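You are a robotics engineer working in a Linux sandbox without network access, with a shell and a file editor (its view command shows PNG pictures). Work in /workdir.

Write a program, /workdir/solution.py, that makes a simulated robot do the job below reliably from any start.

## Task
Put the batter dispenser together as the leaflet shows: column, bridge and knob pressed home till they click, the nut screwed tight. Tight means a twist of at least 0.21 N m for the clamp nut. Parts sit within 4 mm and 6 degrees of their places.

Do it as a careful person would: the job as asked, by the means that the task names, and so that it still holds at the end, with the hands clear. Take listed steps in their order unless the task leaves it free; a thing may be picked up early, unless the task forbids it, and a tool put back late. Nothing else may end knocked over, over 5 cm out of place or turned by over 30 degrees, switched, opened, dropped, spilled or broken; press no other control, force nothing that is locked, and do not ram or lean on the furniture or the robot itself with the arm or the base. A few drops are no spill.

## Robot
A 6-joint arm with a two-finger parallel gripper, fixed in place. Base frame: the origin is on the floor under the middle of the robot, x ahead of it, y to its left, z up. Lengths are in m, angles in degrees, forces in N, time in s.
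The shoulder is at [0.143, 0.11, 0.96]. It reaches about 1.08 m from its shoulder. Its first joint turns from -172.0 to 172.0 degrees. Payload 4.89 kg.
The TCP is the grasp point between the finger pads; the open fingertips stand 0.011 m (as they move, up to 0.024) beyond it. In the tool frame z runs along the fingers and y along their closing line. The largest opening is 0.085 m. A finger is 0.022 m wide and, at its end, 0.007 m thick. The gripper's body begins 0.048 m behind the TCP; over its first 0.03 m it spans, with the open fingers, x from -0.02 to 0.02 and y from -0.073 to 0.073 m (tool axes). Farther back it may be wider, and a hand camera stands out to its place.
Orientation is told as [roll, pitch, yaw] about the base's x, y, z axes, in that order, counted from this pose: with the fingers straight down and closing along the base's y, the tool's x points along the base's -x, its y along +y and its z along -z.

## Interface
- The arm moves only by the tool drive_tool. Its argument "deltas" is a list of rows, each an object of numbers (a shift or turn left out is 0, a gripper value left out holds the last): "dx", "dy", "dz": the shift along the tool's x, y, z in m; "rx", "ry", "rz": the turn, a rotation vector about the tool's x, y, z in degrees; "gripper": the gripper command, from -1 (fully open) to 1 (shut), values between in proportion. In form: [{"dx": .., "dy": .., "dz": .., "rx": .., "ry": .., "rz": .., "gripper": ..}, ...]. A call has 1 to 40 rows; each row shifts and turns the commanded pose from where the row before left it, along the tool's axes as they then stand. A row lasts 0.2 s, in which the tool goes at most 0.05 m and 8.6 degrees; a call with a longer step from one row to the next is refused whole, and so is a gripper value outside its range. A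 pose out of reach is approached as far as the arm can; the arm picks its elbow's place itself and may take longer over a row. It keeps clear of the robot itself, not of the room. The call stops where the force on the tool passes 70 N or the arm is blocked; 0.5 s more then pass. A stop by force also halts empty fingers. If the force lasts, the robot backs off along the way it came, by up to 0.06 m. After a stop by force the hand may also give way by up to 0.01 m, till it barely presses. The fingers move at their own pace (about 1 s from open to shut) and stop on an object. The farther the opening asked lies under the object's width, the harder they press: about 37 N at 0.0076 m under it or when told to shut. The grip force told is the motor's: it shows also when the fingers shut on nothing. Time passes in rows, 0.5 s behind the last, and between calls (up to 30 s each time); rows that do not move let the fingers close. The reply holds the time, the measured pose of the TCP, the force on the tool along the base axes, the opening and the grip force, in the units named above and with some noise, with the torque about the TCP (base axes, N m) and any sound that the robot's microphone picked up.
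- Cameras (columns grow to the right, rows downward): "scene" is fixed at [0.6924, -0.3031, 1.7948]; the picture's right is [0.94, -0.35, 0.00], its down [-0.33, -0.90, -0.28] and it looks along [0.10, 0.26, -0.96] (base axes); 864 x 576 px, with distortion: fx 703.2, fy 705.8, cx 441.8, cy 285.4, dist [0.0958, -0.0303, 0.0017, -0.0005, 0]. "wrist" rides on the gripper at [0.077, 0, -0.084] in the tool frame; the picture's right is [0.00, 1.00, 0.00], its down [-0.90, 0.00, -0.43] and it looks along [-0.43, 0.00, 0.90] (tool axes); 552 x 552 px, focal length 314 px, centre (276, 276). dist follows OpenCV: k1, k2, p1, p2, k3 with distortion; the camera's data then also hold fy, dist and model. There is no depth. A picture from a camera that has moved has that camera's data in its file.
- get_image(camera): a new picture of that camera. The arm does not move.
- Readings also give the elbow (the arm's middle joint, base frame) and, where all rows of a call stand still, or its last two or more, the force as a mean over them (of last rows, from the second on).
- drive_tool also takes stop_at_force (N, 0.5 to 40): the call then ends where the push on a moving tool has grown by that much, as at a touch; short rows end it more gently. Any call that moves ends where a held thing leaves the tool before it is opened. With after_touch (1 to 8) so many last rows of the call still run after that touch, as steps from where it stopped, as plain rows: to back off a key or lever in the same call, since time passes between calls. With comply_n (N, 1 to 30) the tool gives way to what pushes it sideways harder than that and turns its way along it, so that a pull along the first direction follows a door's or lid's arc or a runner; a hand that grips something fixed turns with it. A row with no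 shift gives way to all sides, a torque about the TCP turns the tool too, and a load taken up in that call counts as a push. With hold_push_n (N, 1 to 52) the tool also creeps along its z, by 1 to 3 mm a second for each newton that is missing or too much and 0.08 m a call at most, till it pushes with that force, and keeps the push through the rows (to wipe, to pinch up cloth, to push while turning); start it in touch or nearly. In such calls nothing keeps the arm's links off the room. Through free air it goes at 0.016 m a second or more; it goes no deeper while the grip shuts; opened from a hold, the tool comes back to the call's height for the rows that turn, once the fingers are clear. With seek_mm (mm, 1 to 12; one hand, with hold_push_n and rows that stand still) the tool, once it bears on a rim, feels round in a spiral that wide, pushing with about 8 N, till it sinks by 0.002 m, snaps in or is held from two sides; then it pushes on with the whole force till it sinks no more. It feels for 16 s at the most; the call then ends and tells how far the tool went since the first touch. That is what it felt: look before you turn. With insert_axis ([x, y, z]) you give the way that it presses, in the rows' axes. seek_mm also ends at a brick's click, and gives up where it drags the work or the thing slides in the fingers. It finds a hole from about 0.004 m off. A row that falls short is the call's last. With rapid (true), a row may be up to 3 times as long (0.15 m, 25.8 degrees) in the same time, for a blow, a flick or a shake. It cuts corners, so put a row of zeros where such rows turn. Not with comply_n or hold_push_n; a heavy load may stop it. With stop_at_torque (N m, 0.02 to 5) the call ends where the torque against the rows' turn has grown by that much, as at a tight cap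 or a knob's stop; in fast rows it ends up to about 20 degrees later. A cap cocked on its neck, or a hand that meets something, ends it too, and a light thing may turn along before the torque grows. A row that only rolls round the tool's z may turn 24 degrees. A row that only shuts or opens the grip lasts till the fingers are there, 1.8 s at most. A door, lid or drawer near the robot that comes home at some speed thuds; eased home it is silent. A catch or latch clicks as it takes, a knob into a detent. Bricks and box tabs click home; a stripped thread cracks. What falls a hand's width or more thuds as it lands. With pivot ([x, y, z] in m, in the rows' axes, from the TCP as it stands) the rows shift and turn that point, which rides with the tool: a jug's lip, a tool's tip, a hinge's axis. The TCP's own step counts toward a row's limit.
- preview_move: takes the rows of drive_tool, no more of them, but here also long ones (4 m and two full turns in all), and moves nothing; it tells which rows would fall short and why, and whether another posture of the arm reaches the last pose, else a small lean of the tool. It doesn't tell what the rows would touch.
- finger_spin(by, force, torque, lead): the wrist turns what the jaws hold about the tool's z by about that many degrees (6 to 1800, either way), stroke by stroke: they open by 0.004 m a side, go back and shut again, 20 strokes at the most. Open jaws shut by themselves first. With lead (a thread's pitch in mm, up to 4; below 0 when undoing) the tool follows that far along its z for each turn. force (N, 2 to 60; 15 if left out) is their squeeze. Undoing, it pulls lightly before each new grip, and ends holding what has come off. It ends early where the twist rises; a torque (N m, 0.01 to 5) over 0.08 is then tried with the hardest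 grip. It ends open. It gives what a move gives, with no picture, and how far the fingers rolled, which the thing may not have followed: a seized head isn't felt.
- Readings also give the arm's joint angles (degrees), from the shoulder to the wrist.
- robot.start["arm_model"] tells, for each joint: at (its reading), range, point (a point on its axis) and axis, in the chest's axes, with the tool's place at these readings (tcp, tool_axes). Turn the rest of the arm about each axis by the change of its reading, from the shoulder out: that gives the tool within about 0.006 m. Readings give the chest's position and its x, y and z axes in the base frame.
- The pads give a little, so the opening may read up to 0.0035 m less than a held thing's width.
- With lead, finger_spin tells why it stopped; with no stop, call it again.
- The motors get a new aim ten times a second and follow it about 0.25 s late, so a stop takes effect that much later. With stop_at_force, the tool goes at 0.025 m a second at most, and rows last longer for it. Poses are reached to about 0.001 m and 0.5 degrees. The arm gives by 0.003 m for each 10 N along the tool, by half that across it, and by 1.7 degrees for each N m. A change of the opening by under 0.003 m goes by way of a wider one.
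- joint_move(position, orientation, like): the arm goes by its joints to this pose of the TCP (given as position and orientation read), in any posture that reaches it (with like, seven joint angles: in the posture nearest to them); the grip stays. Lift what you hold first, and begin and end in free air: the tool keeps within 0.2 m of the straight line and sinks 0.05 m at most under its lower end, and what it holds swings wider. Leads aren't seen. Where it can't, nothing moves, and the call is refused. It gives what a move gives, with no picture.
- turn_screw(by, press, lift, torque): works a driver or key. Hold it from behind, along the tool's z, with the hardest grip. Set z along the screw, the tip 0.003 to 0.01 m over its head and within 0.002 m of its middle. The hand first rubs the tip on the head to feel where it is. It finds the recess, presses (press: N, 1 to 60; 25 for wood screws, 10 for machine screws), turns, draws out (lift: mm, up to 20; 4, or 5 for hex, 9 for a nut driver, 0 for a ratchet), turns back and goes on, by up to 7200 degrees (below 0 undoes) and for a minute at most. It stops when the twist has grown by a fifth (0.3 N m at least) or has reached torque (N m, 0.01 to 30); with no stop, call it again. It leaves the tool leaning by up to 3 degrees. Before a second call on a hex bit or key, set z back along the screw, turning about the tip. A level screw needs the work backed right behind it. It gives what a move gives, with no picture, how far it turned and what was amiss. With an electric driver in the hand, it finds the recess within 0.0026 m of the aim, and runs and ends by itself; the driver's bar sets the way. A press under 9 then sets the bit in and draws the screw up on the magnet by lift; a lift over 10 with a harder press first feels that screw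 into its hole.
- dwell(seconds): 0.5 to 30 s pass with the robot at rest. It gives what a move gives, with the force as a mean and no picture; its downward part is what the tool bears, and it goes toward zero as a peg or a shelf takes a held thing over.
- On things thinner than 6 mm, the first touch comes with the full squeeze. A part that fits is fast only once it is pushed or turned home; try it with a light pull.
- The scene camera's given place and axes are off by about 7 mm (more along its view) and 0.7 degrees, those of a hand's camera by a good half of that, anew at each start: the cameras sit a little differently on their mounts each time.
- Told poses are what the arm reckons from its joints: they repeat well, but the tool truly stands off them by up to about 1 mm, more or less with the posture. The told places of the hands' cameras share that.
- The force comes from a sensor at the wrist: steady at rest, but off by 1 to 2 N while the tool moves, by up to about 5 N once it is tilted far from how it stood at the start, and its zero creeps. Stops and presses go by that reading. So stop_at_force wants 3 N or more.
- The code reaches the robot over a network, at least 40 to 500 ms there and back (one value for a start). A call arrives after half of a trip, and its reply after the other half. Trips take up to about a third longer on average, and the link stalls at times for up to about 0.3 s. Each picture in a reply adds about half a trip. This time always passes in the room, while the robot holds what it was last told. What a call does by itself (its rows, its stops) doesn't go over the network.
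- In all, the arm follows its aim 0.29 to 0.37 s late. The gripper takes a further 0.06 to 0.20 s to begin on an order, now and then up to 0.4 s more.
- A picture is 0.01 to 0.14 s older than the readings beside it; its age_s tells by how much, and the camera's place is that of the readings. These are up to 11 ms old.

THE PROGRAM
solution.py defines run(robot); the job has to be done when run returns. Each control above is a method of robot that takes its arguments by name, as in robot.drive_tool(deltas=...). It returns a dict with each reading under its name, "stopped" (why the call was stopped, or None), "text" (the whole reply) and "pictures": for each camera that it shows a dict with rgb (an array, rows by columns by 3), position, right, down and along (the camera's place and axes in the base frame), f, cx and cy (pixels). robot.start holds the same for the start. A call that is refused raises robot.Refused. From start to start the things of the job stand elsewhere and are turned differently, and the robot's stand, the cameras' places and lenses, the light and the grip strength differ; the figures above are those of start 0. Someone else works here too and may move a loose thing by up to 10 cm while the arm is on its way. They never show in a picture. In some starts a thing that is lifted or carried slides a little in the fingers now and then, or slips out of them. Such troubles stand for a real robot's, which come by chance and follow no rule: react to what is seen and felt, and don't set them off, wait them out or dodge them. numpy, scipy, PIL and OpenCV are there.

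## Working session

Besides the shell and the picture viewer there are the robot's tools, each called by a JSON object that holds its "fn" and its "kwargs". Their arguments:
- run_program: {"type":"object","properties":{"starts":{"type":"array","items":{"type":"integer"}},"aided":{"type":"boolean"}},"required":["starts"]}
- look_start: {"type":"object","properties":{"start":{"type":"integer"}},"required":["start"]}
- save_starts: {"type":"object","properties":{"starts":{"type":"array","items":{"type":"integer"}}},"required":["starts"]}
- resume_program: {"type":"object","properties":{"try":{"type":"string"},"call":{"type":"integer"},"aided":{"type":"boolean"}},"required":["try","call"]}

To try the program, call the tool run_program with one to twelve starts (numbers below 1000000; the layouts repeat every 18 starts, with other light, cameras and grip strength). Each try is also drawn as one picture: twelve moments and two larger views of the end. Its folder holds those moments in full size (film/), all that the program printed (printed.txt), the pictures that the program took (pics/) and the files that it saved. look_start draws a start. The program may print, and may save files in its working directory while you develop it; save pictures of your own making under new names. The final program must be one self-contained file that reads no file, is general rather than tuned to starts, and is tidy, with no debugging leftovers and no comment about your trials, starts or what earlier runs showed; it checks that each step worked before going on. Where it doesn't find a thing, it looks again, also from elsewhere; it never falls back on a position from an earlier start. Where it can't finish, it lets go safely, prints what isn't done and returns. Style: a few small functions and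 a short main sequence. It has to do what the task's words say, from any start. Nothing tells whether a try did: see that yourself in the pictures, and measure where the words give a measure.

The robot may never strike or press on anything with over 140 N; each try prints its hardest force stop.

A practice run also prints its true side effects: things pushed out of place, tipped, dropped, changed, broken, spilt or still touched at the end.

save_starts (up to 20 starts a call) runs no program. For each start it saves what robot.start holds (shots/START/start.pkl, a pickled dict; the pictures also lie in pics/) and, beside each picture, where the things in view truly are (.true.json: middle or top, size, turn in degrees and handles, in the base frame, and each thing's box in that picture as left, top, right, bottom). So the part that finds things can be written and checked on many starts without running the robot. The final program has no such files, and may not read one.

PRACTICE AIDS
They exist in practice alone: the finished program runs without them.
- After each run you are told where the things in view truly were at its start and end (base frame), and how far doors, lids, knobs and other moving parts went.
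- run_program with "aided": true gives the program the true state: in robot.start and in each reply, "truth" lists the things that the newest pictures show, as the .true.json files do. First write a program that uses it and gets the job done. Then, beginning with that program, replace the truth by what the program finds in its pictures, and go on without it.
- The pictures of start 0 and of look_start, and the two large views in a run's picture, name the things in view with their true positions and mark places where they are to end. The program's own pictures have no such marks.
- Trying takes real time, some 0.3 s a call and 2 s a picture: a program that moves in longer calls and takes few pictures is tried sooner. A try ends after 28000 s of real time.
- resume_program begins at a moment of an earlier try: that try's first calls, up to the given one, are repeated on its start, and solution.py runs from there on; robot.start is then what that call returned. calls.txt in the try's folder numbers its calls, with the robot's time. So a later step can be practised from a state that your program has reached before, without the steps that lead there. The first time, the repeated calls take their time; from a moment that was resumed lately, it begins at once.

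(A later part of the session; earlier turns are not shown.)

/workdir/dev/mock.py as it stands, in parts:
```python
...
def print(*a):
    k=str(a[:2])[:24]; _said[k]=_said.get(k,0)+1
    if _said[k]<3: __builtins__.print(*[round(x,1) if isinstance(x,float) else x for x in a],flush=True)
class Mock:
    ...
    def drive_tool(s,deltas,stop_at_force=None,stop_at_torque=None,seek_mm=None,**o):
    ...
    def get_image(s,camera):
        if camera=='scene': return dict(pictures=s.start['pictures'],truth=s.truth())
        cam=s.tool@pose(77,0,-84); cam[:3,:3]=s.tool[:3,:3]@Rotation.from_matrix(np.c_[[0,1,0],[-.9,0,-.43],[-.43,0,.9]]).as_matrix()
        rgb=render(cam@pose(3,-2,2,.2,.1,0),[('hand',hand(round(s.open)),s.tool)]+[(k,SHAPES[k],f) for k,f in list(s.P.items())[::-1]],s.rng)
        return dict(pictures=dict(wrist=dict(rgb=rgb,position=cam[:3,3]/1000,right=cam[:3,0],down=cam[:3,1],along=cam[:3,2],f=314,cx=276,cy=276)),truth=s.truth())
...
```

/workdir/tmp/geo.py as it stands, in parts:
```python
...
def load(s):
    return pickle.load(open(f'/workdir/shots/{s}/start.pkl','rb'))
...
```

```bash
cd /workdir; cat dev/src/g_job.py dev/src/z_dev.py dev/t.py tmp/sh.py
```

```text
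# ---------------------------------------------------------------- taking and placing

SEATED = 3.5


def approach(arm, name):
    """Bring the open hand before the part and see that it is there. Gives what plan() gives."""
    arm.grip(PARTS[name].width + SLACK)
    for _ in range(4):
        expected = arm.places[name]
        tool, spare = plan(arm, name)
        if not search(arm, name, [arm.look(expected @ tool @ pose(z=-BACK))]):
            raise Lost(f"the {name} isn't where it was seen")
        if max(apart(expected, arm.places[name])) < 5 or PARTS[name].grips is ROUND and apart(expected, arm.places[name])[0] < 5:
            return tool, spare
    raise Lost(f"the {name} shows at another place each time")


def pick(arm, name):
    """Grip the part and lift it. Gives the spare place to take it to, if it can't go straight to its seat."""
    tool, spare = approach(arm, name)
    goal = arm.places[name] @ tool
    for back, step in ((BACK - 8, 4), (8, 5), (0, 2)):
        if arm.move(goal @ pose(z=-back), step, stop_at_force=5):
            raise Lost(f"the fingers met something on their way to the {name}")
    arm.grip(0)
    dev_note("grip", name, arm.opening, arm.reply["grip_force"], numbers(inv(goal) @ arm.tool), 'lean', tilt(goal @ DOWN))  # DEV
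    if abs(arm.opening - PARTS[name].width) > 3:
        raise Lost(f"the fingers missed the {name}")
    arm.held, arm.in_hand = name, inv(tool)
    if arm.move(pose(z=LIFT) @ arm.tool, 6):
        raise Trouble(f"the {name} didn't come up")
    return spare


def check_grip(arm, view):
    """See how the held part sits in the fingers. Tells whether it has slid."""
    shape, others, expected = SHAPES[arm.held], arm.things(), arm.tool @ arm.in_hand
    pads = arm.tool @ pose(z=fingertip(arm.opening) - 8)
    shifts = grid(np.arange(-2, 2.1), [0]) @ pads[:3, :3].T + grid([0], [0], np.arange(-32, 3))[:, None]
    pitched = [pads @ pose(ry=pitch) @ inv(pads) @ expected for pitch in np.arange(-30, 31, 1.5)]
    slides = np.vstack([spread(frame, frame[:3, 3] + shifts.reshape(-1, 3)) for frame in pitched])
    slid = slides[np.nansum(view.agreement(slides, view.visible(shape, expected, others)), axis=1).argmax()]
    frames = [fit(shape, frame, [view], others, (1, 0.6, 0.3, 0.4, 1, 0.4), pivot=pads)[0] for frame in (expected, slid)]
    scores = [support(shape, frame, [view], others) for frame in frames]
    frame = frames[1] if scores[1] > scores[0] + 0.08 else frames[0]
    dev_held(arm, frame, pads, scores, view, frames)  # DEV
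    arm.in_hand = inv(arm.tool) @ frame
    return max(apart(expected, frame)) > 5


def check_stand(arm, view, guide):
    """See just where the guiding part stands. Tells whether the base has been moved, with all that is built on it."""
    for name in [guide, *arm.built[::-1]]:
        others = arm.things(name) + [(SHAPES[arm.held], arm.tool @ arm.in_hand)]
        frame = fit(SHAPES[name], arm.places[name], [view], others, (1.5, 1.5, 0, 0, 0, 0))[0]
        score = support(SHAPES[name], frame, [view], others)
        dev_guide(arm, name, frame, score, view)  # DEV
        if score > BORNE_OUT:
            arm.places[name] = frame
            return False
    base = arm.places["base"]
    views = [view] + arm.look_at(base[:3, 3], 330)
    if not search(arm, "base", views):
        arm.places["base"] = base
        raise Failure("the base can't be found")
    shift, arm.places["base"] = arm.places["base"] @ inv(base), base
    arm.places.update({name: shift @ arm.places[name] for name in arm.built})
    return True


def lower(arm, seat, entry):
    """Lower the held part onto its seat, feeling for the way in where it bears on a rim. Tells whether it got there."""
    def down():
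        return (arm.tool @ arm.in_hand - seat)[2, 3] < SEATED

    clicks = arm.clicks
    for height, step in ((entry + HOVER - 6, 3), (entry + 4, 4), (-4, 2)):
        if arm.move(pose(z=height) @ seat @ inv(arm.in_hand), step, stop_at_force=4):
            break
    dev_touch(arm, "touch", seat)  # DEV
    for _ in range(2):
        if not down():
            check_grip(arm, arm.look())
        if not down() or arm.held in CLICKING and arm.clicks <= clicks:
            arm.move(pose(z=(seat - arm.tool @ arm.in_hand)[2, 3] - 6) @ arm.tool, 1.5, stop_at_force=9)
            dev_touch(arm, "push", seat)  # DEV
        if down():
            return True
        arm.send([{}] * 5, hold_push_n=10, seek_mm=4, insert_axis=(-arm.tool[2, :3]).tolist())
        dev_touch(arm, "seek", seat)  # DEV
    return down()


def let_go(arm, width):
    if arm.held:
        arm.places[arm.held], arm.held = arm.tool @ arm.in_hand, None
    arm.grip(width + SLACK)
    arm.move(drawn_in(arm.tool @ pose(z=-BACK)), 8, rest=2)


def set_down(arm, spare=None):
    """Stand the held part on the bench: at the given spare place, or at any other that can be reached."""
    name = arm.held
    for frame in [spare] * (spare is not None) + list(spare_places(arm, name)):
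        if within_reach(arm, [frame], HOVER) is not None:
            check_grip(arm, arm.look(pose(z=HOVER) @ frame @ inv(arm.in_hand)))
            arm.move(pose(z=-6) @ frame @ inv(arm.in_hand), 3, stop_at_force=4)
            dev_touch(arm, "set down", frame)  # DEV
            let_go(arm, PARTS[name].width)
            arm.places[name] = frame
            return
    raise Failure(f"there is no place to set the {name} down")


def place(arm, name):
    """Put the held part on its seat and let go."""
    part = PARTS[name]
    for _ in range(4):
        if (seat := within_reach(arm, seats(arm, name), part.entry + HOVER - 8)) is None:
            break
        view = arm.look(drawn_in(pose(z=part.entry + HOVER) @ seat @ inv(arm.in_hand)))
        slid = check_grip(arm, view)
        if check_stand(arm, view, part.guide) or slid:
            continue
        seat = min(seats(arm, name), key=lambda frame: apart(frame, seat)[1])
        if lower(arm, seat, part.entry):
            let_go(arm, part.width)
            arm.places[name] = seat
            return
        arm.move(pose(z=part.entry + HOVER + (seat - arm.tool @ arm.in_hand)[2, 3]) @ arm.tool, 4)
    raise Trouble(f"the {name} doesn't go onto its seat")


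def sits(arm, name):
    """Whether the part was last seen on its seat."""
    shift, turn = min((apart(seat, arm.places[name]) for seat in seats(arm, name)), key=lambda pair: pair[1])
    return shift < 3.5 and (turn < 3.5 or PARTS[name].grips is ROUND and tilt(arm.places[name]) < 3.5)


def install(arm, name):
    """Bring a part to its seat, from wherever it lies or has fallen."""
    for _ in range(7):
        try:
            if name not in arm.places:
                survey(arm, [name])
            if not sits(arm, name):
                spare = pick(arm, name)
                place(arm, name) if spare is None else set_down(arm, spare)
                if not search(arm, name, [arm.look()]):
                    continue
            if sits(arm, name):
                arm.built.append(name)
                return
        except Trouble as trouble:
            print(f"Trying again: {trouble}.")
            dev_note("TROUBLE", trouble)  # DEV
            set_down(arm) if arm.held else let_go(arm, PARTS[name].width)
            if isinstance(trouble, Lost):
                arm.places.pop(name, None)
    raise Failure(f"the {name} can't be brought to its seat")


# ---------------------------------------------------------------- screwing and pressing

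TIGHT = 0.27
STROKE = 112


def twist(arm, nut):
    """The torque about the nut's axis with which the hand turns it clockwise."""
    arm.send([{}] * 3)
    return arm.reply["moment"][2] + np.cross((arm.tool - nut)[:3, 3] / 1000, arm.reply["wrist_force"])[2]


def stroke(arm, nut):
    """The poses of the tool for one stroke round the nut, as upright as the arm's reach allows."""
    width, others = PARTS["nut"].width, arm.things("nut")
    middles = sorted(ROUND, key=lambda grip: abs(posture(nut @ grip @ DOWN).roll))
    for lean, middle, side in product(LEANS, middles, (1, -1)):
        tool = grasp(middle, width, (5.5, 18), side * lean)
        frames = [nut @ pose(rz=turn) @ tool for turn in np.linspace(STROKE / 2, -STROKE / 2, 15)]
        if all(room(frame, width, 8, (SHAPES["nut"], nut), others) > 0 for frame in frames[::-2]):
            return frames
    raise Failure("the arm can't turn the nut")


def tighten(arm, nut):
    """Turn the nut on in small steps with the hardest grip. Tells whether it became tight."""
    free, step = twist(arm, nut), nut @ pose(rz=-3) @ inv(nut)
    arm.grip(0)
    for _ in range(14):
        arm.follow([step @ arm.tool])
        torque = twist(arm, nut) - free
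        dev_nut(arm, torque, nut)  # DEV
        if torque > TIGHT:
            break
    arm.grip(PARTS["nut"].width + 8)
    return torque > TIGHT


def screw(arm):
    """Run the nut down stroke by stroke, and tighten it."""
    width, nut = PARTS["nut"].width, arm.places["base"] @ NUT_SEAT
    nut[:2, 3] = arm.places["nut"][:2, 3]
    frames = stroke(arm, nut)
    dev_note("stroke lean", tilt(frames[0] @ DOWN))  # DEV
    arm.travel(frames[0] @ pose(z=-40))
    arm.move(frames[0], 4, stop_at_force=5)
    tight, tries = False, 0
    for count in range(30):
        arm.grip(width - 4.5)
        dev_touch(arm, f"shut {count}", nut)  # DEV
        stopped = arm.follow(frames[1:], stop_at_torque=0.1)
        dev_touch(arm, "turned", nut)  # DEV
        arm.grip(width + 8)
        arm.follow(frames[min(range(15), key=lambda i: apart(frames[i], arm.tool)[1])::-1])
        if stopped and (tight := tighten(arm, nut)):
            break
        if stopped:
            arm.move(frames[0])
            tries += 1  # DEV
            if tries > 2 and count > 20: break  # DEV
    let_go(arm, width)
    arm.places["nut"] = nut
    dev_note("SCREWED", tight, count, dev_yaw(arm))  # DEV


def press(arm, name):
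    """Press on the top of a part with the shut fingertips, to make it click home."""
    spot = arm.places[name] @ {"column": pose(z=170), "bridge": pose(-30, 0, 19), "knob": pose(z=30)}[name]
    own, others = (SHAPES[name], pose(z=-3) @ arm.places[name]), arm.things(name)
    arm.grip(0)
    for lean, grip in product(LEANS, sorted(ROUND, key=lambda grip: abs(posture(spot @ grip @ DOWN).roll))):
        tool = spot @ grip @ pose(ry=lean) @ DOWN @ pose(x=11 if lean else 0, z=-fingertip(0))
        if room(pose(z=1) @ tool, 0, 15, own, others) > 5:
            arm.travel(pose(z=15) @ tool)
            arm.move(pose(z=-7) @ tool, 1, stop_at_force=12)
            dev_touch(arm, "press " + name, spot)  # DEV
            arm.move(pose(z=15) @ tool, 2)
            return


def press_home(arm):
    """Press on the parts that click till as many have been heard to click home as are in place."""
    names = [name for name in CLICKING if name in arm.built]
    for name in names * 2 + names[:1]:
        if arm.clicks < len(names):
            press(arm, name)
    if arm.clicks < len(names):
        print("A click is missing.")
        arm.clicks = len(names)


def run(robot):
    arm = Arm(robot)
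    try:
        find_base(arm)
        survey(arm, PARTS, calibrate(arm))
        for name in PARTS:
            install(arm, name)
            if name == "nut":
                screw(arm)
            press_home(arm)
    except Failure as failure:
        print(f"Not done: {failure}.")
        dev_failure(arm)  # DEV
    arm.travel(drawn_in(pose(z=60) @ arm.tool @ pose(z=-100)))


import pickle, time, traceback
np.set_printoptions(suppress=True, precision=1, linewidth=170, floatmode="fixed")
DEV = dict(pics=[], log=[], truth={}, t0=time.process_time(), arm=None, calls=0, text=[], grip=0, nut=[])
NAMES = {'drip pan': 'pan', 'drip grate': 'grate', 'ring arm': 'arm', 'batter hopper': 'hopper', 'plunger rod': 'rod', 'return spring': 'spring',
         'stand column': 'column', 'clamp nut': 'nut', 'guide bridge': 'bridge', 'plunger knob': 'knob', 'draining board': 'board'}
MIDDLE = {'hopper': (18, 0, 53.5)}
def dev_note(*a):
    clock = DEV['arm'].reply['clock'] if DEV['arm'] else 0
    text = f"[{clock:.0f} #{DEV['calls']} p{len(DEV['pics']) - 1}] " + ' '.join(str(round(float(x), 2) if isinstance(x, float) else x) for x in a)
    DEV['text'].append(text)
    if a[0] in ('TROUBLE', 'SCREWED', 'SLID'): print(text[:120])
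    if a[0] == 'grip': DEV['grip'] = a[3]
def dev_truth(r):
    for t in r.get('truth') or []:
        if t['name'] in NAMES:
            k = NAMES[t['name']]; old = DEV['truth'].get(k); DEV['truth'][k] = t
            if old and DEV['arm'] and norm(np.subtract(old['centre'], t['centre'])) > 0.006 and k != DEV['arm'].held and k not in DEV.get('handled', ()):
                dev_note('TRUTH MOVED', k, (np.array(t['centre']) - old['centre']) * 1000, 'tilt', t['tilt'])
def dev_reply(arm):
    DEV['arm'] = arm
    if arm.held: DEV['handled'] = (arm.held,)
    if arm.reply.get('heard'): dev_note('HEARD', arm.reply['heard'], '->', arm.clicks)
    s = arm.reply['stopped']
    if s and 'as was asked' not in s: dev_note('STOP', s[:100])
def dev_error(name, frame):
    t = DEV['truth'].get(name)
    if t is None or frame is None: return ''
    mid = np.array(MIDDLE.get(name, SHAPES[name].middle))
    return f"err {put(frame, mid) - np.array(t['centre']) * 1000} tilt {tilt(frame):.0f}/{t['tilt']}"
def dev_log(kind, arm, name, frame, views, **more):
    DEV['log'].append(dict(kind=kind, name=name, frame=frame, pics=[getattr(v, 'number', -1) for v in views], places=dict(arm.places), held=arm.held, built=list(arm.built),
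                           in_hand=arm.in_hand, mount=arm.mount, tool=arm.tool, truth=dict(DEV['truth']), call=DEV['calls'], **more))
def dev_seen(arm, name, frame, score, views):
    dev_log('seen', arm, name, frame, views, score=score)
    last = arm.places.get(name)
    dev_note('seen', name, float(score), '' if frame is None or last is None else numbers(inv(last) @ frame), dev_error(name, frame))
def dev_survey(arm, views): dev_log('survey', arm, None, None, views)
def dev_calibration(arm, views): dev_log('calibration', arm, None, None, views)
def dev_held(arm, frame, pads, scores, view, frames):
    dev_log('held', arm, arm.held, frame, [view], score=max(scores), frames=frames, scores=scores)
    change = numbers(inv(pads) @ frame @ inv(arm.tool @ arm.in_hand) @ pads)
    dev_note('SLID' if abs(change).max() > 5 else 'held', arm.held, *map(float, scores), change, dev_error(arm.held, frame))
def dev_guide(arm, name, frame, score, view):
    dev_log('guide', arm, name, frame, [view], score=score)
    dev_note('guide', name, float(score), numbers(inv(arm.places[name]) @ frame)[:2], dev_error(name, frame))
def dev_touch(arm, tag, seat):
    at = arm.tool @ arm.in_hand if arm.held else arm.tool
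    dev_note(tag, arm.held or '', (at - seat)[:3, 3], 'F', np.array(arm.reply['wrist_force']), 'M', np.array(arm.reply['moment']) * 100, 'o', arm.opening, 'stop' if arm.reply['stopped'] else '')
def dev_yaw(arm):
    arm.look(); T = DEV['truth']
    return f"grip {DEV['grip']} torques {DEV['nut'][-9:]}"
def dev_nut(arm, torque, nut):
    DEV['nut'].append(round(100 * torque)); T = DEV['truth']
    if T: arm.look()
    dev_note('tighten', float(torque), 'roll', float(posture(arm.tool).roll), 'F', np.array(arm.reply['wrist_force']), *[f"{k} {T[k]['yaw']:.0f}" for k in ('nut', 'arm', 'pan') if k in T])
def dev_failure(arm):
    dev_log('failure', arm, None, None, [])
def dev_verdict(arm):
    arm.robot.get_image(camera='scene'); T = DEV['truth']
    if 'column' not in T or 'pan' not in T: return
    base = pose(*np.array(T['column']['centre'][:2]) * 1000, 740, rz=numbers(arm.places['base'])[5]) @ pose(65); out = []
    for k, p in PARTS.items():
        if k in T:
            d = put(inv(base), np.array(T[k]['centre']) * 1000) - put(NUT_SEAT if k == 'nut' else p.seat, np.array(MIDDLE.get(k, SHAPES[k].middle)))
            y = (T[k]['yaw'] - numbers(base)[5] + p.symmetry / 2) % p.symmetry - p.symmetry / 2 if p.symmetry > 15 else 0
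            out.append(f"{k} {norm(d):.1f}/{y:.0f}/{T[k]['tilt']}")
    print('END', ' '.join(out))
_look = Arm.look
def look(self, tool=None):
    v = _look(self, tool); v.number = len(DEV['pics']) - 1
    return v
Arm.look = look
class Spy:
    def __init__(s, robot): s.robot = robot; s.start = robot.start; s.Refused = robot.Refused; dev_truth(robot.start)
    def __getattr__(s, k):
        def call(**a):
            r = getattr(s.robot, k)(**a); DEV['calls'] += 1; dev_truth(r)
            if k == 'get_image':
                p = dict(r['pictures'][a['camera']]); p['rgb'] = cv2.imencode('.png', p['rgb'])[1]
                DEV['pics'].append(dict(p, tool=DEV['arm'].tool, opening=DEV['arm'].opening, truth=r.get('truth')))
            return r
        return call
_run = run
def run(robot):
    try:
        _run(Spy(robot)); dev_verdict(DEV['arm'])
    except Exception: print(traceback.format_exc()[-600:])
    print('clicks', DEV['arm'].clicks, 'cpu', round(time.process_time() - DEV['t0']), 'clock', DEV['arm'].reply['clock'])
    open('log.txt', 'w').write('\n'.join(DEV['text']) + '\n')
    pickle.dump(dict(pics=DEV['pics'], log=DEV['log']), open('log.pkl', 'wb'))
import sys, pickle, time, json; sys.path[:0]=['/workdir/tmp','/workdir/dev']
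from lib import *
from sheet import sheet
np.set_printoptions(suppress=True, precision=2, linewidth=160)
def over(v, items, others=(), k=4, pad=14, box=None, gam=0.75, dots=True):
    px=[v.project(f, v.visible(s,f,[o for o in list(items)+list(others) if o[0] is not s])[:,:3]) for s,f in items]
    px=np.concatenate(px)
    if box is None:
        if not len(px): return np.zeros((50,50,3),np.uint8)
        box=(int(max(0,px.real.min()-pad)),int(max(0,px.imag.min()-pad)),int(px.real.max()+pad),int(px.imag.max()+pad))
    x0,y0,x1,y1=box
    if k>20: k=k/max(x1-x0,y1-y0)
    im=cv2.resize((255*(np.clip(v.image[y0:y1,x0:x1],0,255)/255)**gam).astype(np.uint8),None,fx=k,fy=k,interpolation=cv2.INTER_CUBIC)
    if dots:
      for u in (px-(x0+1j*y0)+.5+.5j)*k-.5-.5j: cv2.circle(im,(int(u.real*8),int(u.imag*8)),9,(255,255,0),-1,cv2.LINE_AA,3)
    return im
import glob
class Run:
    def __init__(s, n):
        a=str(n).split('_'); s.dir=glob.glob(f'/workdir/runs/{int(a[0]):03d}_'+('start'+a[1] if len(a)>1 else '*'))[0]; d=pickle.load(open(s.dir+'/log.pkl','rb')); s.pics=d['pics']; s.log=d['log']; s.mount=s.log[-1]['mount']
    def view(s,i,mount=None):
        p=dict(s.pics[i]); p['rgb']=cv2.imdecode(p['rgb'],1)
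        if 'dist' in p: return View(p)
        v=View(p,p['tool'],p['opening']); v.shift(s.mount if mount is None else mount); v.number=i; v.tool=p['tool']; v.opening=p['opening']; v.truth={NAMES[t['name']]:t for t in p['truth'] or [] if t['name'] in NAMES}; return v
    def others(s,e):
        o=[(SHAPES[k],f) for k,f in e['places'].items() if k not in (e['name'],e['held'])]
        if e['held'] and e['held']!=e['name']: o.append((SHAPES[e['held']],e['tool']@e['in_hand']))
        return o
    def show(s,e,k=460,full=False,j=-1,**kw):
        v=s.view(e['pics'][j]); im=over(v,[(SHAPES[e['name']],e['frame'])],s.others(e),k=k,box=(0,0,552,552) if full else None,**kw)
        cv2.putText(im,f"{e['kind']} {e['name']} p{e['pics'][j]} {e.get('score',0):.2f}",(4,14),0,0.5,(0,255,255),1); return im
import sys; sys.path.insert(0,'/workdir/dev')
from t import *
# usage: sh.py run pics(a-b,c) [full] [size] [cols]
r=Run(sys.argv[1]); want=[]
for x in sys.argv[2].split(','):
    a=list(map(int,x.split('-'))); want+=range(a[0],a[-1]+1)
full='full' in sys.argv; nums=[int(x) for x in sys.argv[3:] if x.isdigit()]
k=nums[0] if nums else 460; cols=nums[1] if len(nums)>1 else 4
ims=[]
for i in want:
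    es=[e for e in r.log if e['name'] and e['frame'] is not None and e['pics'][-1]==i]
    if 'raw' in sys.argv or not es:
        im=cv2.resize((255*(cv2.imdecode(r.pics[i]['rgb'],1)/255)**.75).astype(np.uint8),(k,k),interpolation=cv2.INTER_AREA); cv2.putText(im,f'p{i}',(4,14),0,0.5,(0,255,255),1); ims.append(im)
    else: ims+=[r.show(e,k,full,dots='nodots' not in sys.argv,pad=25) for e in es]
sheet(ims,cols,'/workdir/tmp/a.png')
```

```bash
cd /workdir; ls runs/018_start2; grep -n "shut\|turned\|tighten\|STOP\|HEARD\|SCREWED" runs/018_start2/log.txt | sed -n 1,200p | cut -c1-150 | awk 'NR>=30 && NR<=110'; cat dev/build.py
```

```text
calls.txt
film
film.png
log.pkl
log.txt
pics
printed.txt
solution.py
101:[477 #193 p45] turned  [ 0.3  0.7 29.4] F [-1.1  3.7 -0.3] M [10.0  9.0  2.0] o 27 
102:[485 #196 p45] shut 6  [-0.9 -0.1 30.4] F [-5.9  3.4  1.0] M [ 8.0 15.0  3.0] o 28 
103:[488 #197 p45] turned  [ 0.8  0.0 29.9] F [-2.3  3.2  0.1] M [10.0  5.0  2.0] o 27 
104:[496 #200 p45] shut 7  [-0.9  0.1 30.1] F [-6.2  4.0  1.4] M [ 6.0 22.0  4.0] o 28 
105:[500 #201 p45] turned  [ 1.2 -0.5 29.2] F [-3.4  3.0  0.1] M [11.0 17.0  4.0] o 27 
106:[507 #204 p45] shut 8  [-1.2 -0.2 30.1] F [-7.6  2.9  0.8] M [ 4.0 18.0  2.0] o 28 
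107:[511 #205 p45] turned  [ 0.9 -0.1 29.5] F [-4.4  3.5  0.7] M [-2.0 17.0  3.0] o 27 
108:[518 #208 p45] shut 9  [-0.5  0.1 29.9] F [-6.0  3.4  1.1] M [ 4.0 10.0  3.0] o 28 
109:[522 #209 p45] turned  [ 0.8 -0.1 29.5] F [-2.2  3.4  0.4] M [ 0.0 15.0  2.0] o 27 
110:[530 #212 p45] shut 10  [-0.7  0.2 29.8] F [-4.5  3.2  0.4] M [ 7.0 15.0  1.0] o 28 
111:[534 #213 p45] turned  [ 0.7 -0.1 29.2] F [-2.0  3.6 -0.1] M [-2.0 16.0  3.0] o 27 
112:[542 #216 p45] shut 11  [-0.7  0.0 30.4] F [-7.3  3.0  0.8] M [ 5.0 26.0  4.0] o 28 
113:[546 #217 p45] turned  [ 0.7 -0.1 29.9] F [-2.6  4.1  0.5] M [5.0 5.0 2.0] o 27 
114:[554 #220 p45] shut 12  [-0.8  0.0 30.1] F [-3.4  3.4  0.3] M [ 1.0 15.0  2.0] o 28 
115:[557 #221 p45] turned  [ 0.6  0.2 29.7] F [-1.7  5.6  0.3] M [14.0  7.0  2.0] o 27 
116:[566 #224 p45] shut 13  [-0.8 -0.3 30.0] F [-7.9  4.4  1.4] M [11.0 27.0  3.0] o 28 
117:[569 #225 p45] turned  [ 1.1 -0.3 29.6] F [-1.7  4.1 -0.1] M [5.0 9.0 3.0] o 27 
118:[577 #228 p45] shut 14  [-0.5 -0.1 30.0] F [-6.7  2.6  0.9] M [ 8.0 21.0  4.0] o 28 
119:[581 #229 p45] turned  [ 0.8  0.1 29.4] F [-1.9  4.5 -0.3] M [4.0 9.0 2.0] o 27 
120:[589 #232 p45] shut 15  [-0.7 -0.4 29.7] F [-3.7  3.1  0.9] M [16.0 15.0  2.0] o 28 
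121:[593 #233 p45] turned  [ 0.9  0.2 29.3] F [-3.8  2.9 -0.1] M [2.0 9.0 3.0] o 27 
122:[600 #236 p45] shut 16  [-0.8  0.0 30.4] F [-3.8  3.7  0.5] M [ 5.0 10.0  1.0] o 28 
123:[604 #237 p45] turned  [ 0.9  0.3 29.6] F [-1.5  5.8  0.1] M [14.0  8.0  1.0] o 27 
124:[612 #240 p45] shut 17  [-0.6 -0.3 30.1] F [-4.1  5.3  0.3] M [ 5.0 15.0  1.0] o 28 
125:[616 #241 p45] turned  [ 0.7  0.3 29.5] F [-2.1  5.9  0.4] M [9.0 7.0 3.0] o 27 
126:[624 #244 p45] shut 18  [-1.0 -0.9 30.4] F [-7.0  2.8  1.6] M [ 7.0 28.0  3.0] o 28 
127:[628 #245 p45] HEARD pop -> 0
128:[628 #245 p45] turned  [ 2.5 -2.0 29.7] F [ 0.5  0.5 -0.2] M [-8.0  2.0  7.0] o 28 
129:[636 #248 p45] HEARD snap -> 1
130:[636 #248 p45] shut 19  [-0.5  0.0 29.8] F [-1.6  1.7  0.6] M [-1.0 10.0 -1.0] o 28 
131:[637 #249 p45] STOP stopped in row 3: the torque grew by the amount asked; the commanded pose is now the measured one
132:[637 #249 p45] turned  [-0.5  0.3 29.7] F [0.5 0.9 0.1] M [ 2.0  7.0 -3.0] o 27 stop
133:[647 #256 p46] tighten -0.02 roll -57.24 F [-0.7  2.8 -0.4] nut -63 arm -47 pan 135
134:[650 #259 p47] tighten 0.04 roll -54.24 F [-0.5  0.2 -0.1] nut -63 arm -47 pan 135
135:[654 #262 p48] tighten 0.04 roll -51.42 F [-0.8  2.6 -0.2] nut -63 arm -47 pan 135
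136:[657 #265 p49] tighten 0.02 roll -48.37 F [-2.0  2.4  0.3] nut -63 arm -47 pan 135
137:[659 #266 p49] HEARD pop -> 0
138:[660 #268 p50] tighten 0.08 roll -45.45 F [-0.7  0.7 -0.2] nut -64 arm -47 pan 135
139:[664 #271 p51] tighten 0.09 roll -42.47 F [-0.2  0.2  0.0] nut -67 arm -47 pan 135
140:[667 #274 p52] tighten 0.09 roll -39.47 F [ 0.4  0.8 -0.1] nut -69 arm -47 pan 135
141:[670 #277 p53] tighten 0.12 roll -36.72 F [-0.6  1.2 -0.1] nut -71 arm -47 pan 135
142:[674 #280 p54] tighten 0.17 roll -33.6 F [-0.3  2.6 -0.5] nut -73 arm -47 pan 135
143:[677 #283 p55] tighten 0.14 roll -30.68 F [-0.7  1.0 -0.4] nut -74 arm -47 pan 135
144:[680 #286 p56] tighten 0.13 roll -27.68 F [0.2 0.9 0.1] nut -74 arm -47 pan 135
145:[684 #289 p57] tighten 0.2 roll -24.66 F [-0.6  2.5 -0.5] nut -75 arm -47 pan 135
146:[687 #292 p58] tighten 0.1 roll -21.42 F [ 0.0  0.6 -0.9] nut -75 arm -47 pan 135
147:[691 #295 p59] tighten 0.12 roll -18.63 F [ 0.2  1.3 -0.3] nut -75 arm -47 pan 135
148:[697 #298 p59] HEARD snap -> 1
149:[697 #298 p59] shut 20  [-0.3  0.4 29.7] F [0.9 2.1 0.2] M [3.0 5.0 1.0] o 28 
150:[699 #299 p59] HEARD pop -> 0
151:[699 #299 p59] STOP stopped in row 6: the torque grew by the amount asked; the commanded pose is now the measured one
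152:[699 #299 p59] turned  [ 0.4 -0.4 29.3] F [ 0.6  0.6 -0.3] M [-2.0  7.0 -5.0] o 28 stop
153:[706 #303 p59] HEARD snap -> 1
154:[707 #304 p59] HEARD pop -> 0
155:[708 #306 p60] tighten 0.12 roll -57.46 F [ 0.3  1.0 -0.3] nut -75 arm -47 pan 135
156:[712 #309 p61] tighten 0.15 roll -54.56 F [ 0.4  0.1 -0.3] nut -76 arm -47 pan 135
157:[715 #312 p62] tighten 0.13 roll -51.38 F [0.3 1.1 0.2] nut -76 arm -47 pan 135
158:[718 #315 p63] tighten 0.12 roll -48.45 F [ 0.4  1.0 -0.4] nut -76 arm -47 pan 135
159:[722 #318 p64] tighten 0.12 roll -45.49 F [-0.2  0.6 -0.3] nut -76 arm -47 pan 135
160:[725 #321 p65] tighten 0.07 roll -42.26 F [0.3 0.5 0.4] nut -76 arm -47 pan 135
161:[729 #324 p66] tighten 0.07 roll -39.26 F [ 0.2  0.3 -0.1] nut -76 arm -47 pan 135
162:[732 #327 p67] tighten 0.03 roll -36.06 F [ 0.6  0.1 -0.3] nut -76 arm -47 pan 135
163:[736 #330 p68] tighten 0.13 roll -33.58 F [-0.2  0.3 -0.2] nut -76 arm -47 pan 135
164:[739 #333 p69] tighten 0.19 roll -30.84 F [-0.9  2.0 -0.6] nut -77 arm -47 pan 135
165:[742 #336 p70] tighten 0.21 roll -27.68 F [-1.6  1.8 -0.6] nut -77 arm -47 pan 135
166:[746 #339 p71] tighten 0.16 roll -24.27 F [ 0.0  1.1 -0.6] nut -78 arm -47 pan 135
167:[749 #342 p72] tighten 0.2 roll -21.47 F [-0.9  2.0 -0.1] nut -78 arm -47 pan 135
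168:[752 #345 p73] tighten 0.16 roll -18.41 F [ 0.1  1.9 -0.3] nut -78 arm -47 pan 135
169:[758 #348 p73] shut 21  [ 0.6 -0.2 30.2] F [ 1.1 -0.2  0.1] M [ 2.0 11.0  0.0] o 27 
170:[760 #349 p73] STOP stopped in row 2: the torque grew by the amount asked; the commanded pose is now the measured one
171:[760 #349 p73] turned  [ 0.4  0.0 30.2] F [ 0.4  0.2 -0.6] M [ 3.0  8.0 -4.0] o 28 stop
172:[769 #356 p74] tighten 0.01 roll -57.33 F [ 0.8  0.3 -0.4] nut -78 arm -47 pan 135
173:[772 #359 p75] tighten 0.18 roll -54.65 F [-0.1  0.7 -0.8] nut -79 arm -47 pan 135
174:[776 #362 p76] tighten 0.15 roll -51.44 F [-0.4  0.3 -0.6] nut -79 arm -47 pan 135
175:[779 #365 p77] tighten 0.13 roll -48.32 F [ 0.3  0.5 -0.2] nut -79 arm -47 pan 135
176:[782 #368 p78] tighten 0.13 roll -45.41 F [ 0.5  1.3 -0.6] nut -79 arm -47 pan 135
177:[786 #371 p79] tighten 0.12 roll -42.42 F [ 0.7  0.2 -0.1] nut -79 arm -47 pan 135
178:[789 #374 p80] tighten 0.08 roll -39.31 F [ 0.3  0.2 -0.5] nut -79 arm -47 pan 135
179:[792 #377 p81] tighten 0.08 roll -36.5 F [ 0.2  1.2 -0.3] nut -79 arm -47 pan 135
180:[795 #380 p82] tighten 0.03 roll -33.2 F [ 0.8  0.1 -0.8] nut -79 arm -47 pan 135
181:[799 #383 p83] tighten 0.15 roll -30.42 F [-0.5  1.2 -0.6] nut -79 arm -47 pan 135
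import glob, sys, re
final = 'final' in sys.argv
src = ''.join(open(f).read() for f in sorted(glob.glob('/workdir/dev/src/*.py')) if not (final and 'z_dev' in f))
if final: src = ''.join(l for l in src.splitlines(True) if not l.rstrip().endswith('# DEV')).rstrip() + '\n'
open('/workdir/dev/lib.py' if 'lib' in sys.argv else '/workdir/solution.py', 'w').write(src)
print(len(src.splitlines()), 'lines')
```

```bash
cd /workdir; sed -n 238,256p runs/018_start2/calls.txt | cut -c1-200; cat dev/xh.py | head -60
```

```text
238 606.1 s drive_tool
239 610.0 s drive_tool
240 612.0 s drive_tool
241 616.2 s drive_tool
242 618.0 s drive_tool
243 621.9 s drive_tool
244 623.9 s drive_tool
245 628.0 s drive_tool
246 630.0 s drive_tool
247 634.1 s drive_tool
248 635.6 s drive_tool
249 637.3 s drive_tool
250 638.7 s drive_tool
251 640.4 s drive_tool
252 642.0 s drive_tool
253 643.6 s drive_tool
254 645.4 s drive_tool
255 647.0 s drive_tool
256 647.3 s get_image
np.set_printoptions(suppress=True, precision=1, linewidth=150)
W = rotz(-45); B = W @ np.array([0.46 - 0.0007, 0.435 - 0.0007, 0.74])
def w(u, v, z): return B + W @ np.array([u, v, z]) / 1000
def tip(x): return min(24.6, -32.1 + math.sqrt(57.15 ** 2 - (x / 2 - 5) ** 2))
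def G(x): return 1 - 2 * x / 85
def say(a, tag):
    a.r['text'] = a.r['text'].replace("the force on the tool changed by as much as was asked; the commanded pose now lies on the row's line, as far along as the tool got", 'force')
    t = [l for l in a.r['text'].split('\n') if not l.split(':')[0] in ('mean force', 'heard', 'clock', 'position', 'orientation', 'wrist_force', 'moment', 'opening', 'grip_force', 'joint angles', 'elbow', 'chest position', 'chest axes', "joints allow a turn about the tool's z of")]
    print(tag, W.T @ (a.p - B) * 1e3, 'F', W.T @ a.r['wrist_force'], 'M', np.round(W.T @ a.r['moment'] * 100), 'o', a.r['opening'], [x[:40] for x in t])
def over(a, u, v, z, yaw, zt=300, lean=0):
    a.go(np.r_[a.p[:2], 0.74 + zt / 1e3]); a.go(w(u, v, zt), down(yaw, lean)); a.go(w(u, v, z), down(yaw, lean), step=0.02)
def pick(a, u, v, z, yaw, width, zt=300, slack=14):
    a.grip(G(min(85, width + slack)))
    over(a, u, v, z + 30, yaw, zt)
    a.go(w(u, v, z), down(yaw), step=0.005, stop_at_force=6); say(a, 'down')
    a.grip(1); a.drive([{}] * 3); say(a, 'grip'); a.shot('grip')
    a.go(w(u, v, z + 40), down(yaw), step=0.01); a.drive([{}] * 3); say(a, 'lift'); a.shot('lift')
def letgo(a, width, up=40):
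    a.grip(G(min(85, width + 10))); say(a, 'open'); a.go(a.p + [0, 0, up / 1e3], step=0.01); a.shot('left')
def insert(a, u, v, z, Z, yaw, push=12):
    a.go(w(u, v, z + Z - 3), down(yaw), step=0.002, stop_at_force=4); say(a, 'touch'); print('  foot', (a.p[2] - 0.74) * 1e3 - Z)
    for i in range(2):
        if (a.p[2] - 0.74) * 1e3 - Z < z + 1.2: break
        a.drive([{}] * 5, hold_push_n=push, seek_mm=4); say(a, 'seek'); print('  foot', (a.p[2] - 0.74) * 1e3 - Z)
def foot(a, Z): print('  foot', round((a.p[2] - 0.74) * 1e3 - Z, 1))
```

```bash
cd /workdir; OMP_NUM_THREADS=1 python - <<'E'
import pickle
d=pickle.load(open('runs/018_start2/log.pkl','rb'))
print([t for t in d['pics'][60]['truth'] if 'nut' in t['name']])
E
for s in 9 12 0 3 6; do echo start $s; grep "tighten" runs/018_start$s/log.txt | awk '{printf "%s/%s/%s ", $5,$7,$(NF-4)} END {print ""}' | cut -c1-900; done; cat dev/xlib.py | head -70
```

```text
[{'name': 'clamp nut', 'centre': [0.853, 0.08, 0.908], 'size': [0.028, 0.028, 0.016], 'yaw': -75.0, 'tilt': 0, 'foot_top_z': [0.9, 0.916]}]
start 9
0.09/-48.74/-141 0.11/-46.12/-144 0.14/-43.21/-146 0.2/-40.24/-149 0.23/-37.09/-152 0.28/-34.39/-154 
start 12
0.19/-52.22/-22 0.05/-48.97/-23 0.04/-45.87/-26 0.03/-43.07/-29 0.05/-40.07/-32 0.09/-37.06/-35 0.1/-34.26/-38 0.14/-31.35/-40 0.15/-28.34/-43 0.21/-25.24/-45 0.22/-22.53/-47 0.18/-19.22/-47 0.22/-16.32/-48 0.19/-13.21/-48 0.24/-52.25/-48 0.25/-49.21/-49 0.23/-46.01/-49 0.21/-43.16/-50 0.2/-40.16/-50 0.19/-37.16/-50 0.14/-34.16/-50 0.12/-30.85/-50 0.05/-27.85/-50 0.13/-25.05/-50 0.23/-22.35/-50 0.27/-19.15/-51 
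start 0
0.07/-57.39/45 0.09/-54.49/42 0.11/-51.49/39 0.16/-48.69/36 0.21/-45.4/33 0.23/-42.7/30 0.24/-39.53/29 0.24/-36.82/28 0.21/-33.62/28 0.21/-30.59/28 0.19/-27.49/27 0.16/-24.59/27 0.07/-21.38/27 0.15/-18.57/27 0.0/-57.13/28 0.16/-54.32/27 0.06/-51.12/27 0.15/-48.22/27 0.22/-45.52/27 0.3/-42.41/26 
start 3
0.09/-59.44/48 0.09/-56.56/45 0.12/-53.66/42 0.15/-50.76/39 0.19/-47.57/36 0.18/-44.75/35 0.2/-41.74/35 0.17/-38.46/34 0.15/-35.56/34 0.11/-32.45/34 0.02/-29.36/34 0.14/-26.43/34 0.19/-23.52/33 0.29/-20.72/32 
start 6
0.01/-48.83/107 0.11/-45.78/104 0.13/-42.98/101 0.19/-39.88/98 0.21/-37.07/95 0.22/-33.97/95 0.2/-31.07/94 0.18/-27.87/94 0.17/-25.07/93 0.17/-21.77/93 0.14/-18.81/93 0.14/-16.01/93 0.21/-13.21/92 0.27/-9.91/92 0.03/-48.58/92 0.12/-45.99/92 0.27/-43.19/91 
import numpy as np, cv2, pickle, math
from scipy.spatial.transform import Rotation as Rot
R0 = np.diag([-1.0, 1.0, -1.0])
def rotz(a): return Rot.from_euler('z', a, degrees=True).as_matrix()
def roty(a): return Rot.from_euler('y', a, degrees=True).as_matrix()
def rotx(a): return Rot.from_euler('x', a, degrees=True).as_matrix()
def down(yaw, lean=0.0): return rotz(yaw) @ roty(-lean) @ R0
def split(R):
    q = Rot.from_matrix(R @ R0).as_quat()
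    yaw = (np.degrees(2 * np.arctan2(q[2], q[3])) + 180) % 360 - 180
    return yaw, Rot.from_matrix(rotz(-yaw) @ R @ R0).as_rotvec(degrees=True)
CAM = np.array([0.077, 0, -0.084])
class Arm:
    def __init__(s, robot):
        s.robot = robot; s.r = robot.start; s.shots = []
    @property
    def p(s): return np.array(s.r['position'], float)
    @property
    def R(s): return Rot.from_euler('xyz', s.r['orientation'], degrees=True).as_matrix() @ R0
    def rows(s, p, R, step=0.045, turn=7.5):
        p0, Ra = s.p, s.R
        (y0, t0), (y1, t1) = split(Ra), split(R)
        ang = abs(y1 - y0) + np.linalg.norm(t1 - t0)
        n = max(1, math.ceil(np.linalg.norm(p - p0) / step), math.ceil(ang / turn))
        out = []
        for i in range(1, n + 1):
            Rb = rotz(y0 + (y1 - y0) * i / n) @ Rot.from_rotvec(t0 + (t1 - t0) * i / n, degrees=True).as_matrix() @ R0
            d = Ra.T @ (p - p0) / n
            rv = Rot.from_matrix(Ra.T @ Rb).as_rotvec(degrees=True)
            out.append(dict(zip(('dx', 'dy', 'dz', 'rx', 'ry', 'rz'), map(float, np.r_[d, rv]))))
            Ra = Rb
        return out
    def drive(s, rows, **k):
        for i in range(0, len(rows), 40):
            s.r = s.robot.drive_tool(deltas=rows[i:i + 40], **k)
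            if 'heard' in s.r: print('      HEARD', repr(s.r['heard']), s.r['clock'])
        return s.r
    def go(s, p, R=None, step=0.045, **k):
        R = s.R if R is None else R
        s.drive(s.rows(np.array(p, float), R, step), **k)
        return s.r
    def grip(s, g):
        return s.drive([dict(gripper=g)])
    def shot(s, tag, cam='wrist'):
        r = s.robot.get_image(camera=cam)
        p = dict(r['pictures'][cam]); p['tag'] = tag; p['tcp'] = s.p; p['R'] = s.R; p['truth'] = r.get('truth'); p['opening'] = s.r['opening']
        s.shots.append(p); return p
    def save(s):
        pickle.dump(s.shots, open('shots.pkl', 'wb'))
def truth(r, name):
    return [t for t in r['truth'] if t['name'] == name][0]
```

```bash
cd /workdir; cp solution.py tmp/solution_v2.py; cat > solution.py <<'E'
import numpy as np
def run(robot):
    def nut():
        T={t['name']:t for t in robot.get_image(camera='wrist')['truth']}
        return T['clamp nut']['yaw'], T['ring arm']['yaw']
    def go(rows,tag=None,**k):
        r=robot.drive_tool(deltas=rows,**k)
        if tag: print(tag,'j6',r['joint angles'][-1],'Mz',r['moment'][2],'F',r['wrist_force'],'o',r['opening'],r['grip_force'],(r['stopped'] or '')[:22],r.get('heard',''),nut())
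        return r
    def stroke(step,n,tag,**k):
        j=go([{'gripper':1}])['joint angles'][-1]
        r=go([{'rz':step}]*n,tag,**k)
        go([{'gripper':1-2*36/85}])
        d=abs(r['joint angles'][-1]-j); m=int(d/20)+1
        go([{'rz':-d/m}]*m)
    print(robot.start['orientation'],nut())
    go([{'gripper':1-2*36/85}])
    stroke(1,40,'slow')
    stroke(1,40,'slow')
    stroke(3,24,'3')
    for t in (.2,.25,.3): stroke(3,24,f'3 stop {t}',stop_at_torque=t)
    stroke(8,12,'8')
    stroke(8,12,'8')
    for t in (.25,.3): stroke(8,12,f'8 stop {t}',stop_at_torque=t)
    stroke(24,5,'24')
    stroke(24,5,'24')
    r=robot.finger_spin(by=90,force=60,torque=0.3); print(r['text'][:400],nut())
E
```

```text
(no output)
```

{"fn": "resume_program", "kwargs": {"try": "018_start2", "call": 249, "aided": true}}

```text
start 2: the program ran to its end; ended at 755 s after 64 calls; force stops 0; side effects: bd nut is still touched; picture: runs/019_start2/film.png
truly, at the start (base frame, m): drip pan middle [0.753, -0.011, 0.757], turned -45.0 degrees; drip grate middle [0.831, -0.088, 0.761], turned -45.0 degrees; ring arm middle [0.589, 0.004, 0.77], turned 150.0 degrees; batter hopper middle [0.92, -0.187, 0.801], turned -45.0 degrees; plunger rod middle [0.692, 0.05, 0.822], turned -45.0 degrees; return spring middle [0.691, -0.162, 0.758], turned 107.0 degrees; stand column middle [0.651, 0.091, 0.833], turned -45.0 degrees; clamp nut middle [0.752, -0.217, 0.748], turned -45.0 degrees; guide bridge middle [0.75, -0.127, 0.759], turned -45.0 degrees; plunger knob middle [0.817, -0.293, 0.755], turned 157.0 degrees; draining board middle [0.774, -0.088, 0.755], turned -45.0 degrees; dispenser base middle [0.898, 0.035, 0.761], turned -45.0 degrees
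truly, at the end (base frame, m): drip pan middle [0.92, 0.013, 0.763], turned 135.0 degrees; drip grate middle [0.92, 0.014, 0.771], turned -45.0 degrees; ring arm middle [0.892, 0.044, 0.888], turned -44.0 degrees; batter hopper middle [0.92, -0.187, 0.801], turned -45.0 degrees; plunger rod middle [0.692, 0.05, 0.822], turned -45.0 degrees; return spring middle [0.691, -0.162, 0.758], turned 107.0 degrees; stand column middle [0.853, 0.081, 0.831], turned -43.0 degrees; clamp nut middle [0.853, 0.081, 0.908], turned -79.0 degrees; guide bridge middle [0.75, -0.127, 0.759], turned -45.0 degrees; plunger knob middle [0.817, -0.293, 0.755], turned 157.0 degrees; dispenser base middle [0.899, 0.035, 0.761], turned -45.0 degrees; draining board middle [0.774, -0.088, 0.755], turned -45.0 degrees; folded yellow t-shirt middle [0.661, 0.35, 0.771], turned -44.0 degrees; folded yellow t-shirt middle [0.665, 0.36, 0.75], turned -46.0 degrees; leaflet middle [0.963, 0.496, 0.873], turned -45.0 degrees; leaflet middle [1.282, 0.143, 0.873], turned -48.0 degrees
[0.2, 0.1, 39.2] (-63.0, -47.0)
slow j6 -3.6 Mz 0.29 F [-0.8, 3.0, 0.2] o 0.0273 20.4  pop (-74.0, -47.0)
slow j6 -3.1 Mz 0.2 F [0.1, 0.8, -0.2] o 0.0273 21.0  pop (-75.0, -47.0)
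3 j6 29.4 Mz 0.27 F [0.6, 2.5, -0.2] o 0.0273 20.6  pop (-76.0, -47.0)
3 stop 0.2 j6 -33.4 Mz 0.0 F [0.4, -0.1, -0.2] o 0.0273 20.3 stopped in row 4: the  pop (-75.0, -46.0)
3 stop 0.25 j6 -31.9 Mz -0.03 F [0.9, 0.3, 0.0] o 0.0273 20.8 stopped in row 5: the  pop (-74.0, -45.0)
3 stop 0.3 j6 -30.0 Mz -0.02 F [0.7, -0.1, -0.4] o 0.0275 20.7 stopped in row 5: the  pop (-75.0, -46.0)
8 j6 54.6 Mz 0.0 F [1.3, 0.5, -0.4] o 0.0273 21.9  pop (-76.0, -47.0)
8 j6 54.7 Mz 0.0 F [0.6, 0.8, -0.4] o 0.0273 20.3  pop (-77.0, -47.0)
8 stop 0.25 j6 -28.1 Mz -0.08 F [0.6, 0.1, -0.6] o 0.0275 20.5 stopped in row 4: the  pop (-73.0, -44.0)
8 stop 0.3 j6 54.7 Mz 0.03 F [0.6, 0.1, -0.4] o 0.0273 20.6  pop (-77.0, -47.0)
24 j6 78.7 Mz 0.1 F [1.4, 0.1, -0.6] o 0.0281 20.8  pop (-81.0, -47.0)
24 j6 79.3 Mz 0.13 F [1.0, 1.6, -0.1] o 0.0281 20.2  pop (-82.0, -47.0)
clock: 754.4
position: [0.8528, 0.0803, 0.9293]
orientation: [0.2, 0.2, 35.4]
wrist_force: [0.0, 1.1, -0.1]
moment: [-0.06, 0.01, -0.22]
opening: 0.0275
grip_force: 20.9
joint angles: [-3.9, 45.7, 0.0, 56.9, 102.3, 90.0, -39.3]
elbow: [0.3638, -0.014, 1.2569]
chest position: [0.0, -0.0, 0.9599]
chest axes: [[1.0, 0.0, 0.0], [0.0, 1.0, 0.0], [0.0, 0.0, 1.0]]
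fingers rolled: 1.0
strokes: 1
stopped:  (-79.0, -44.0)
```

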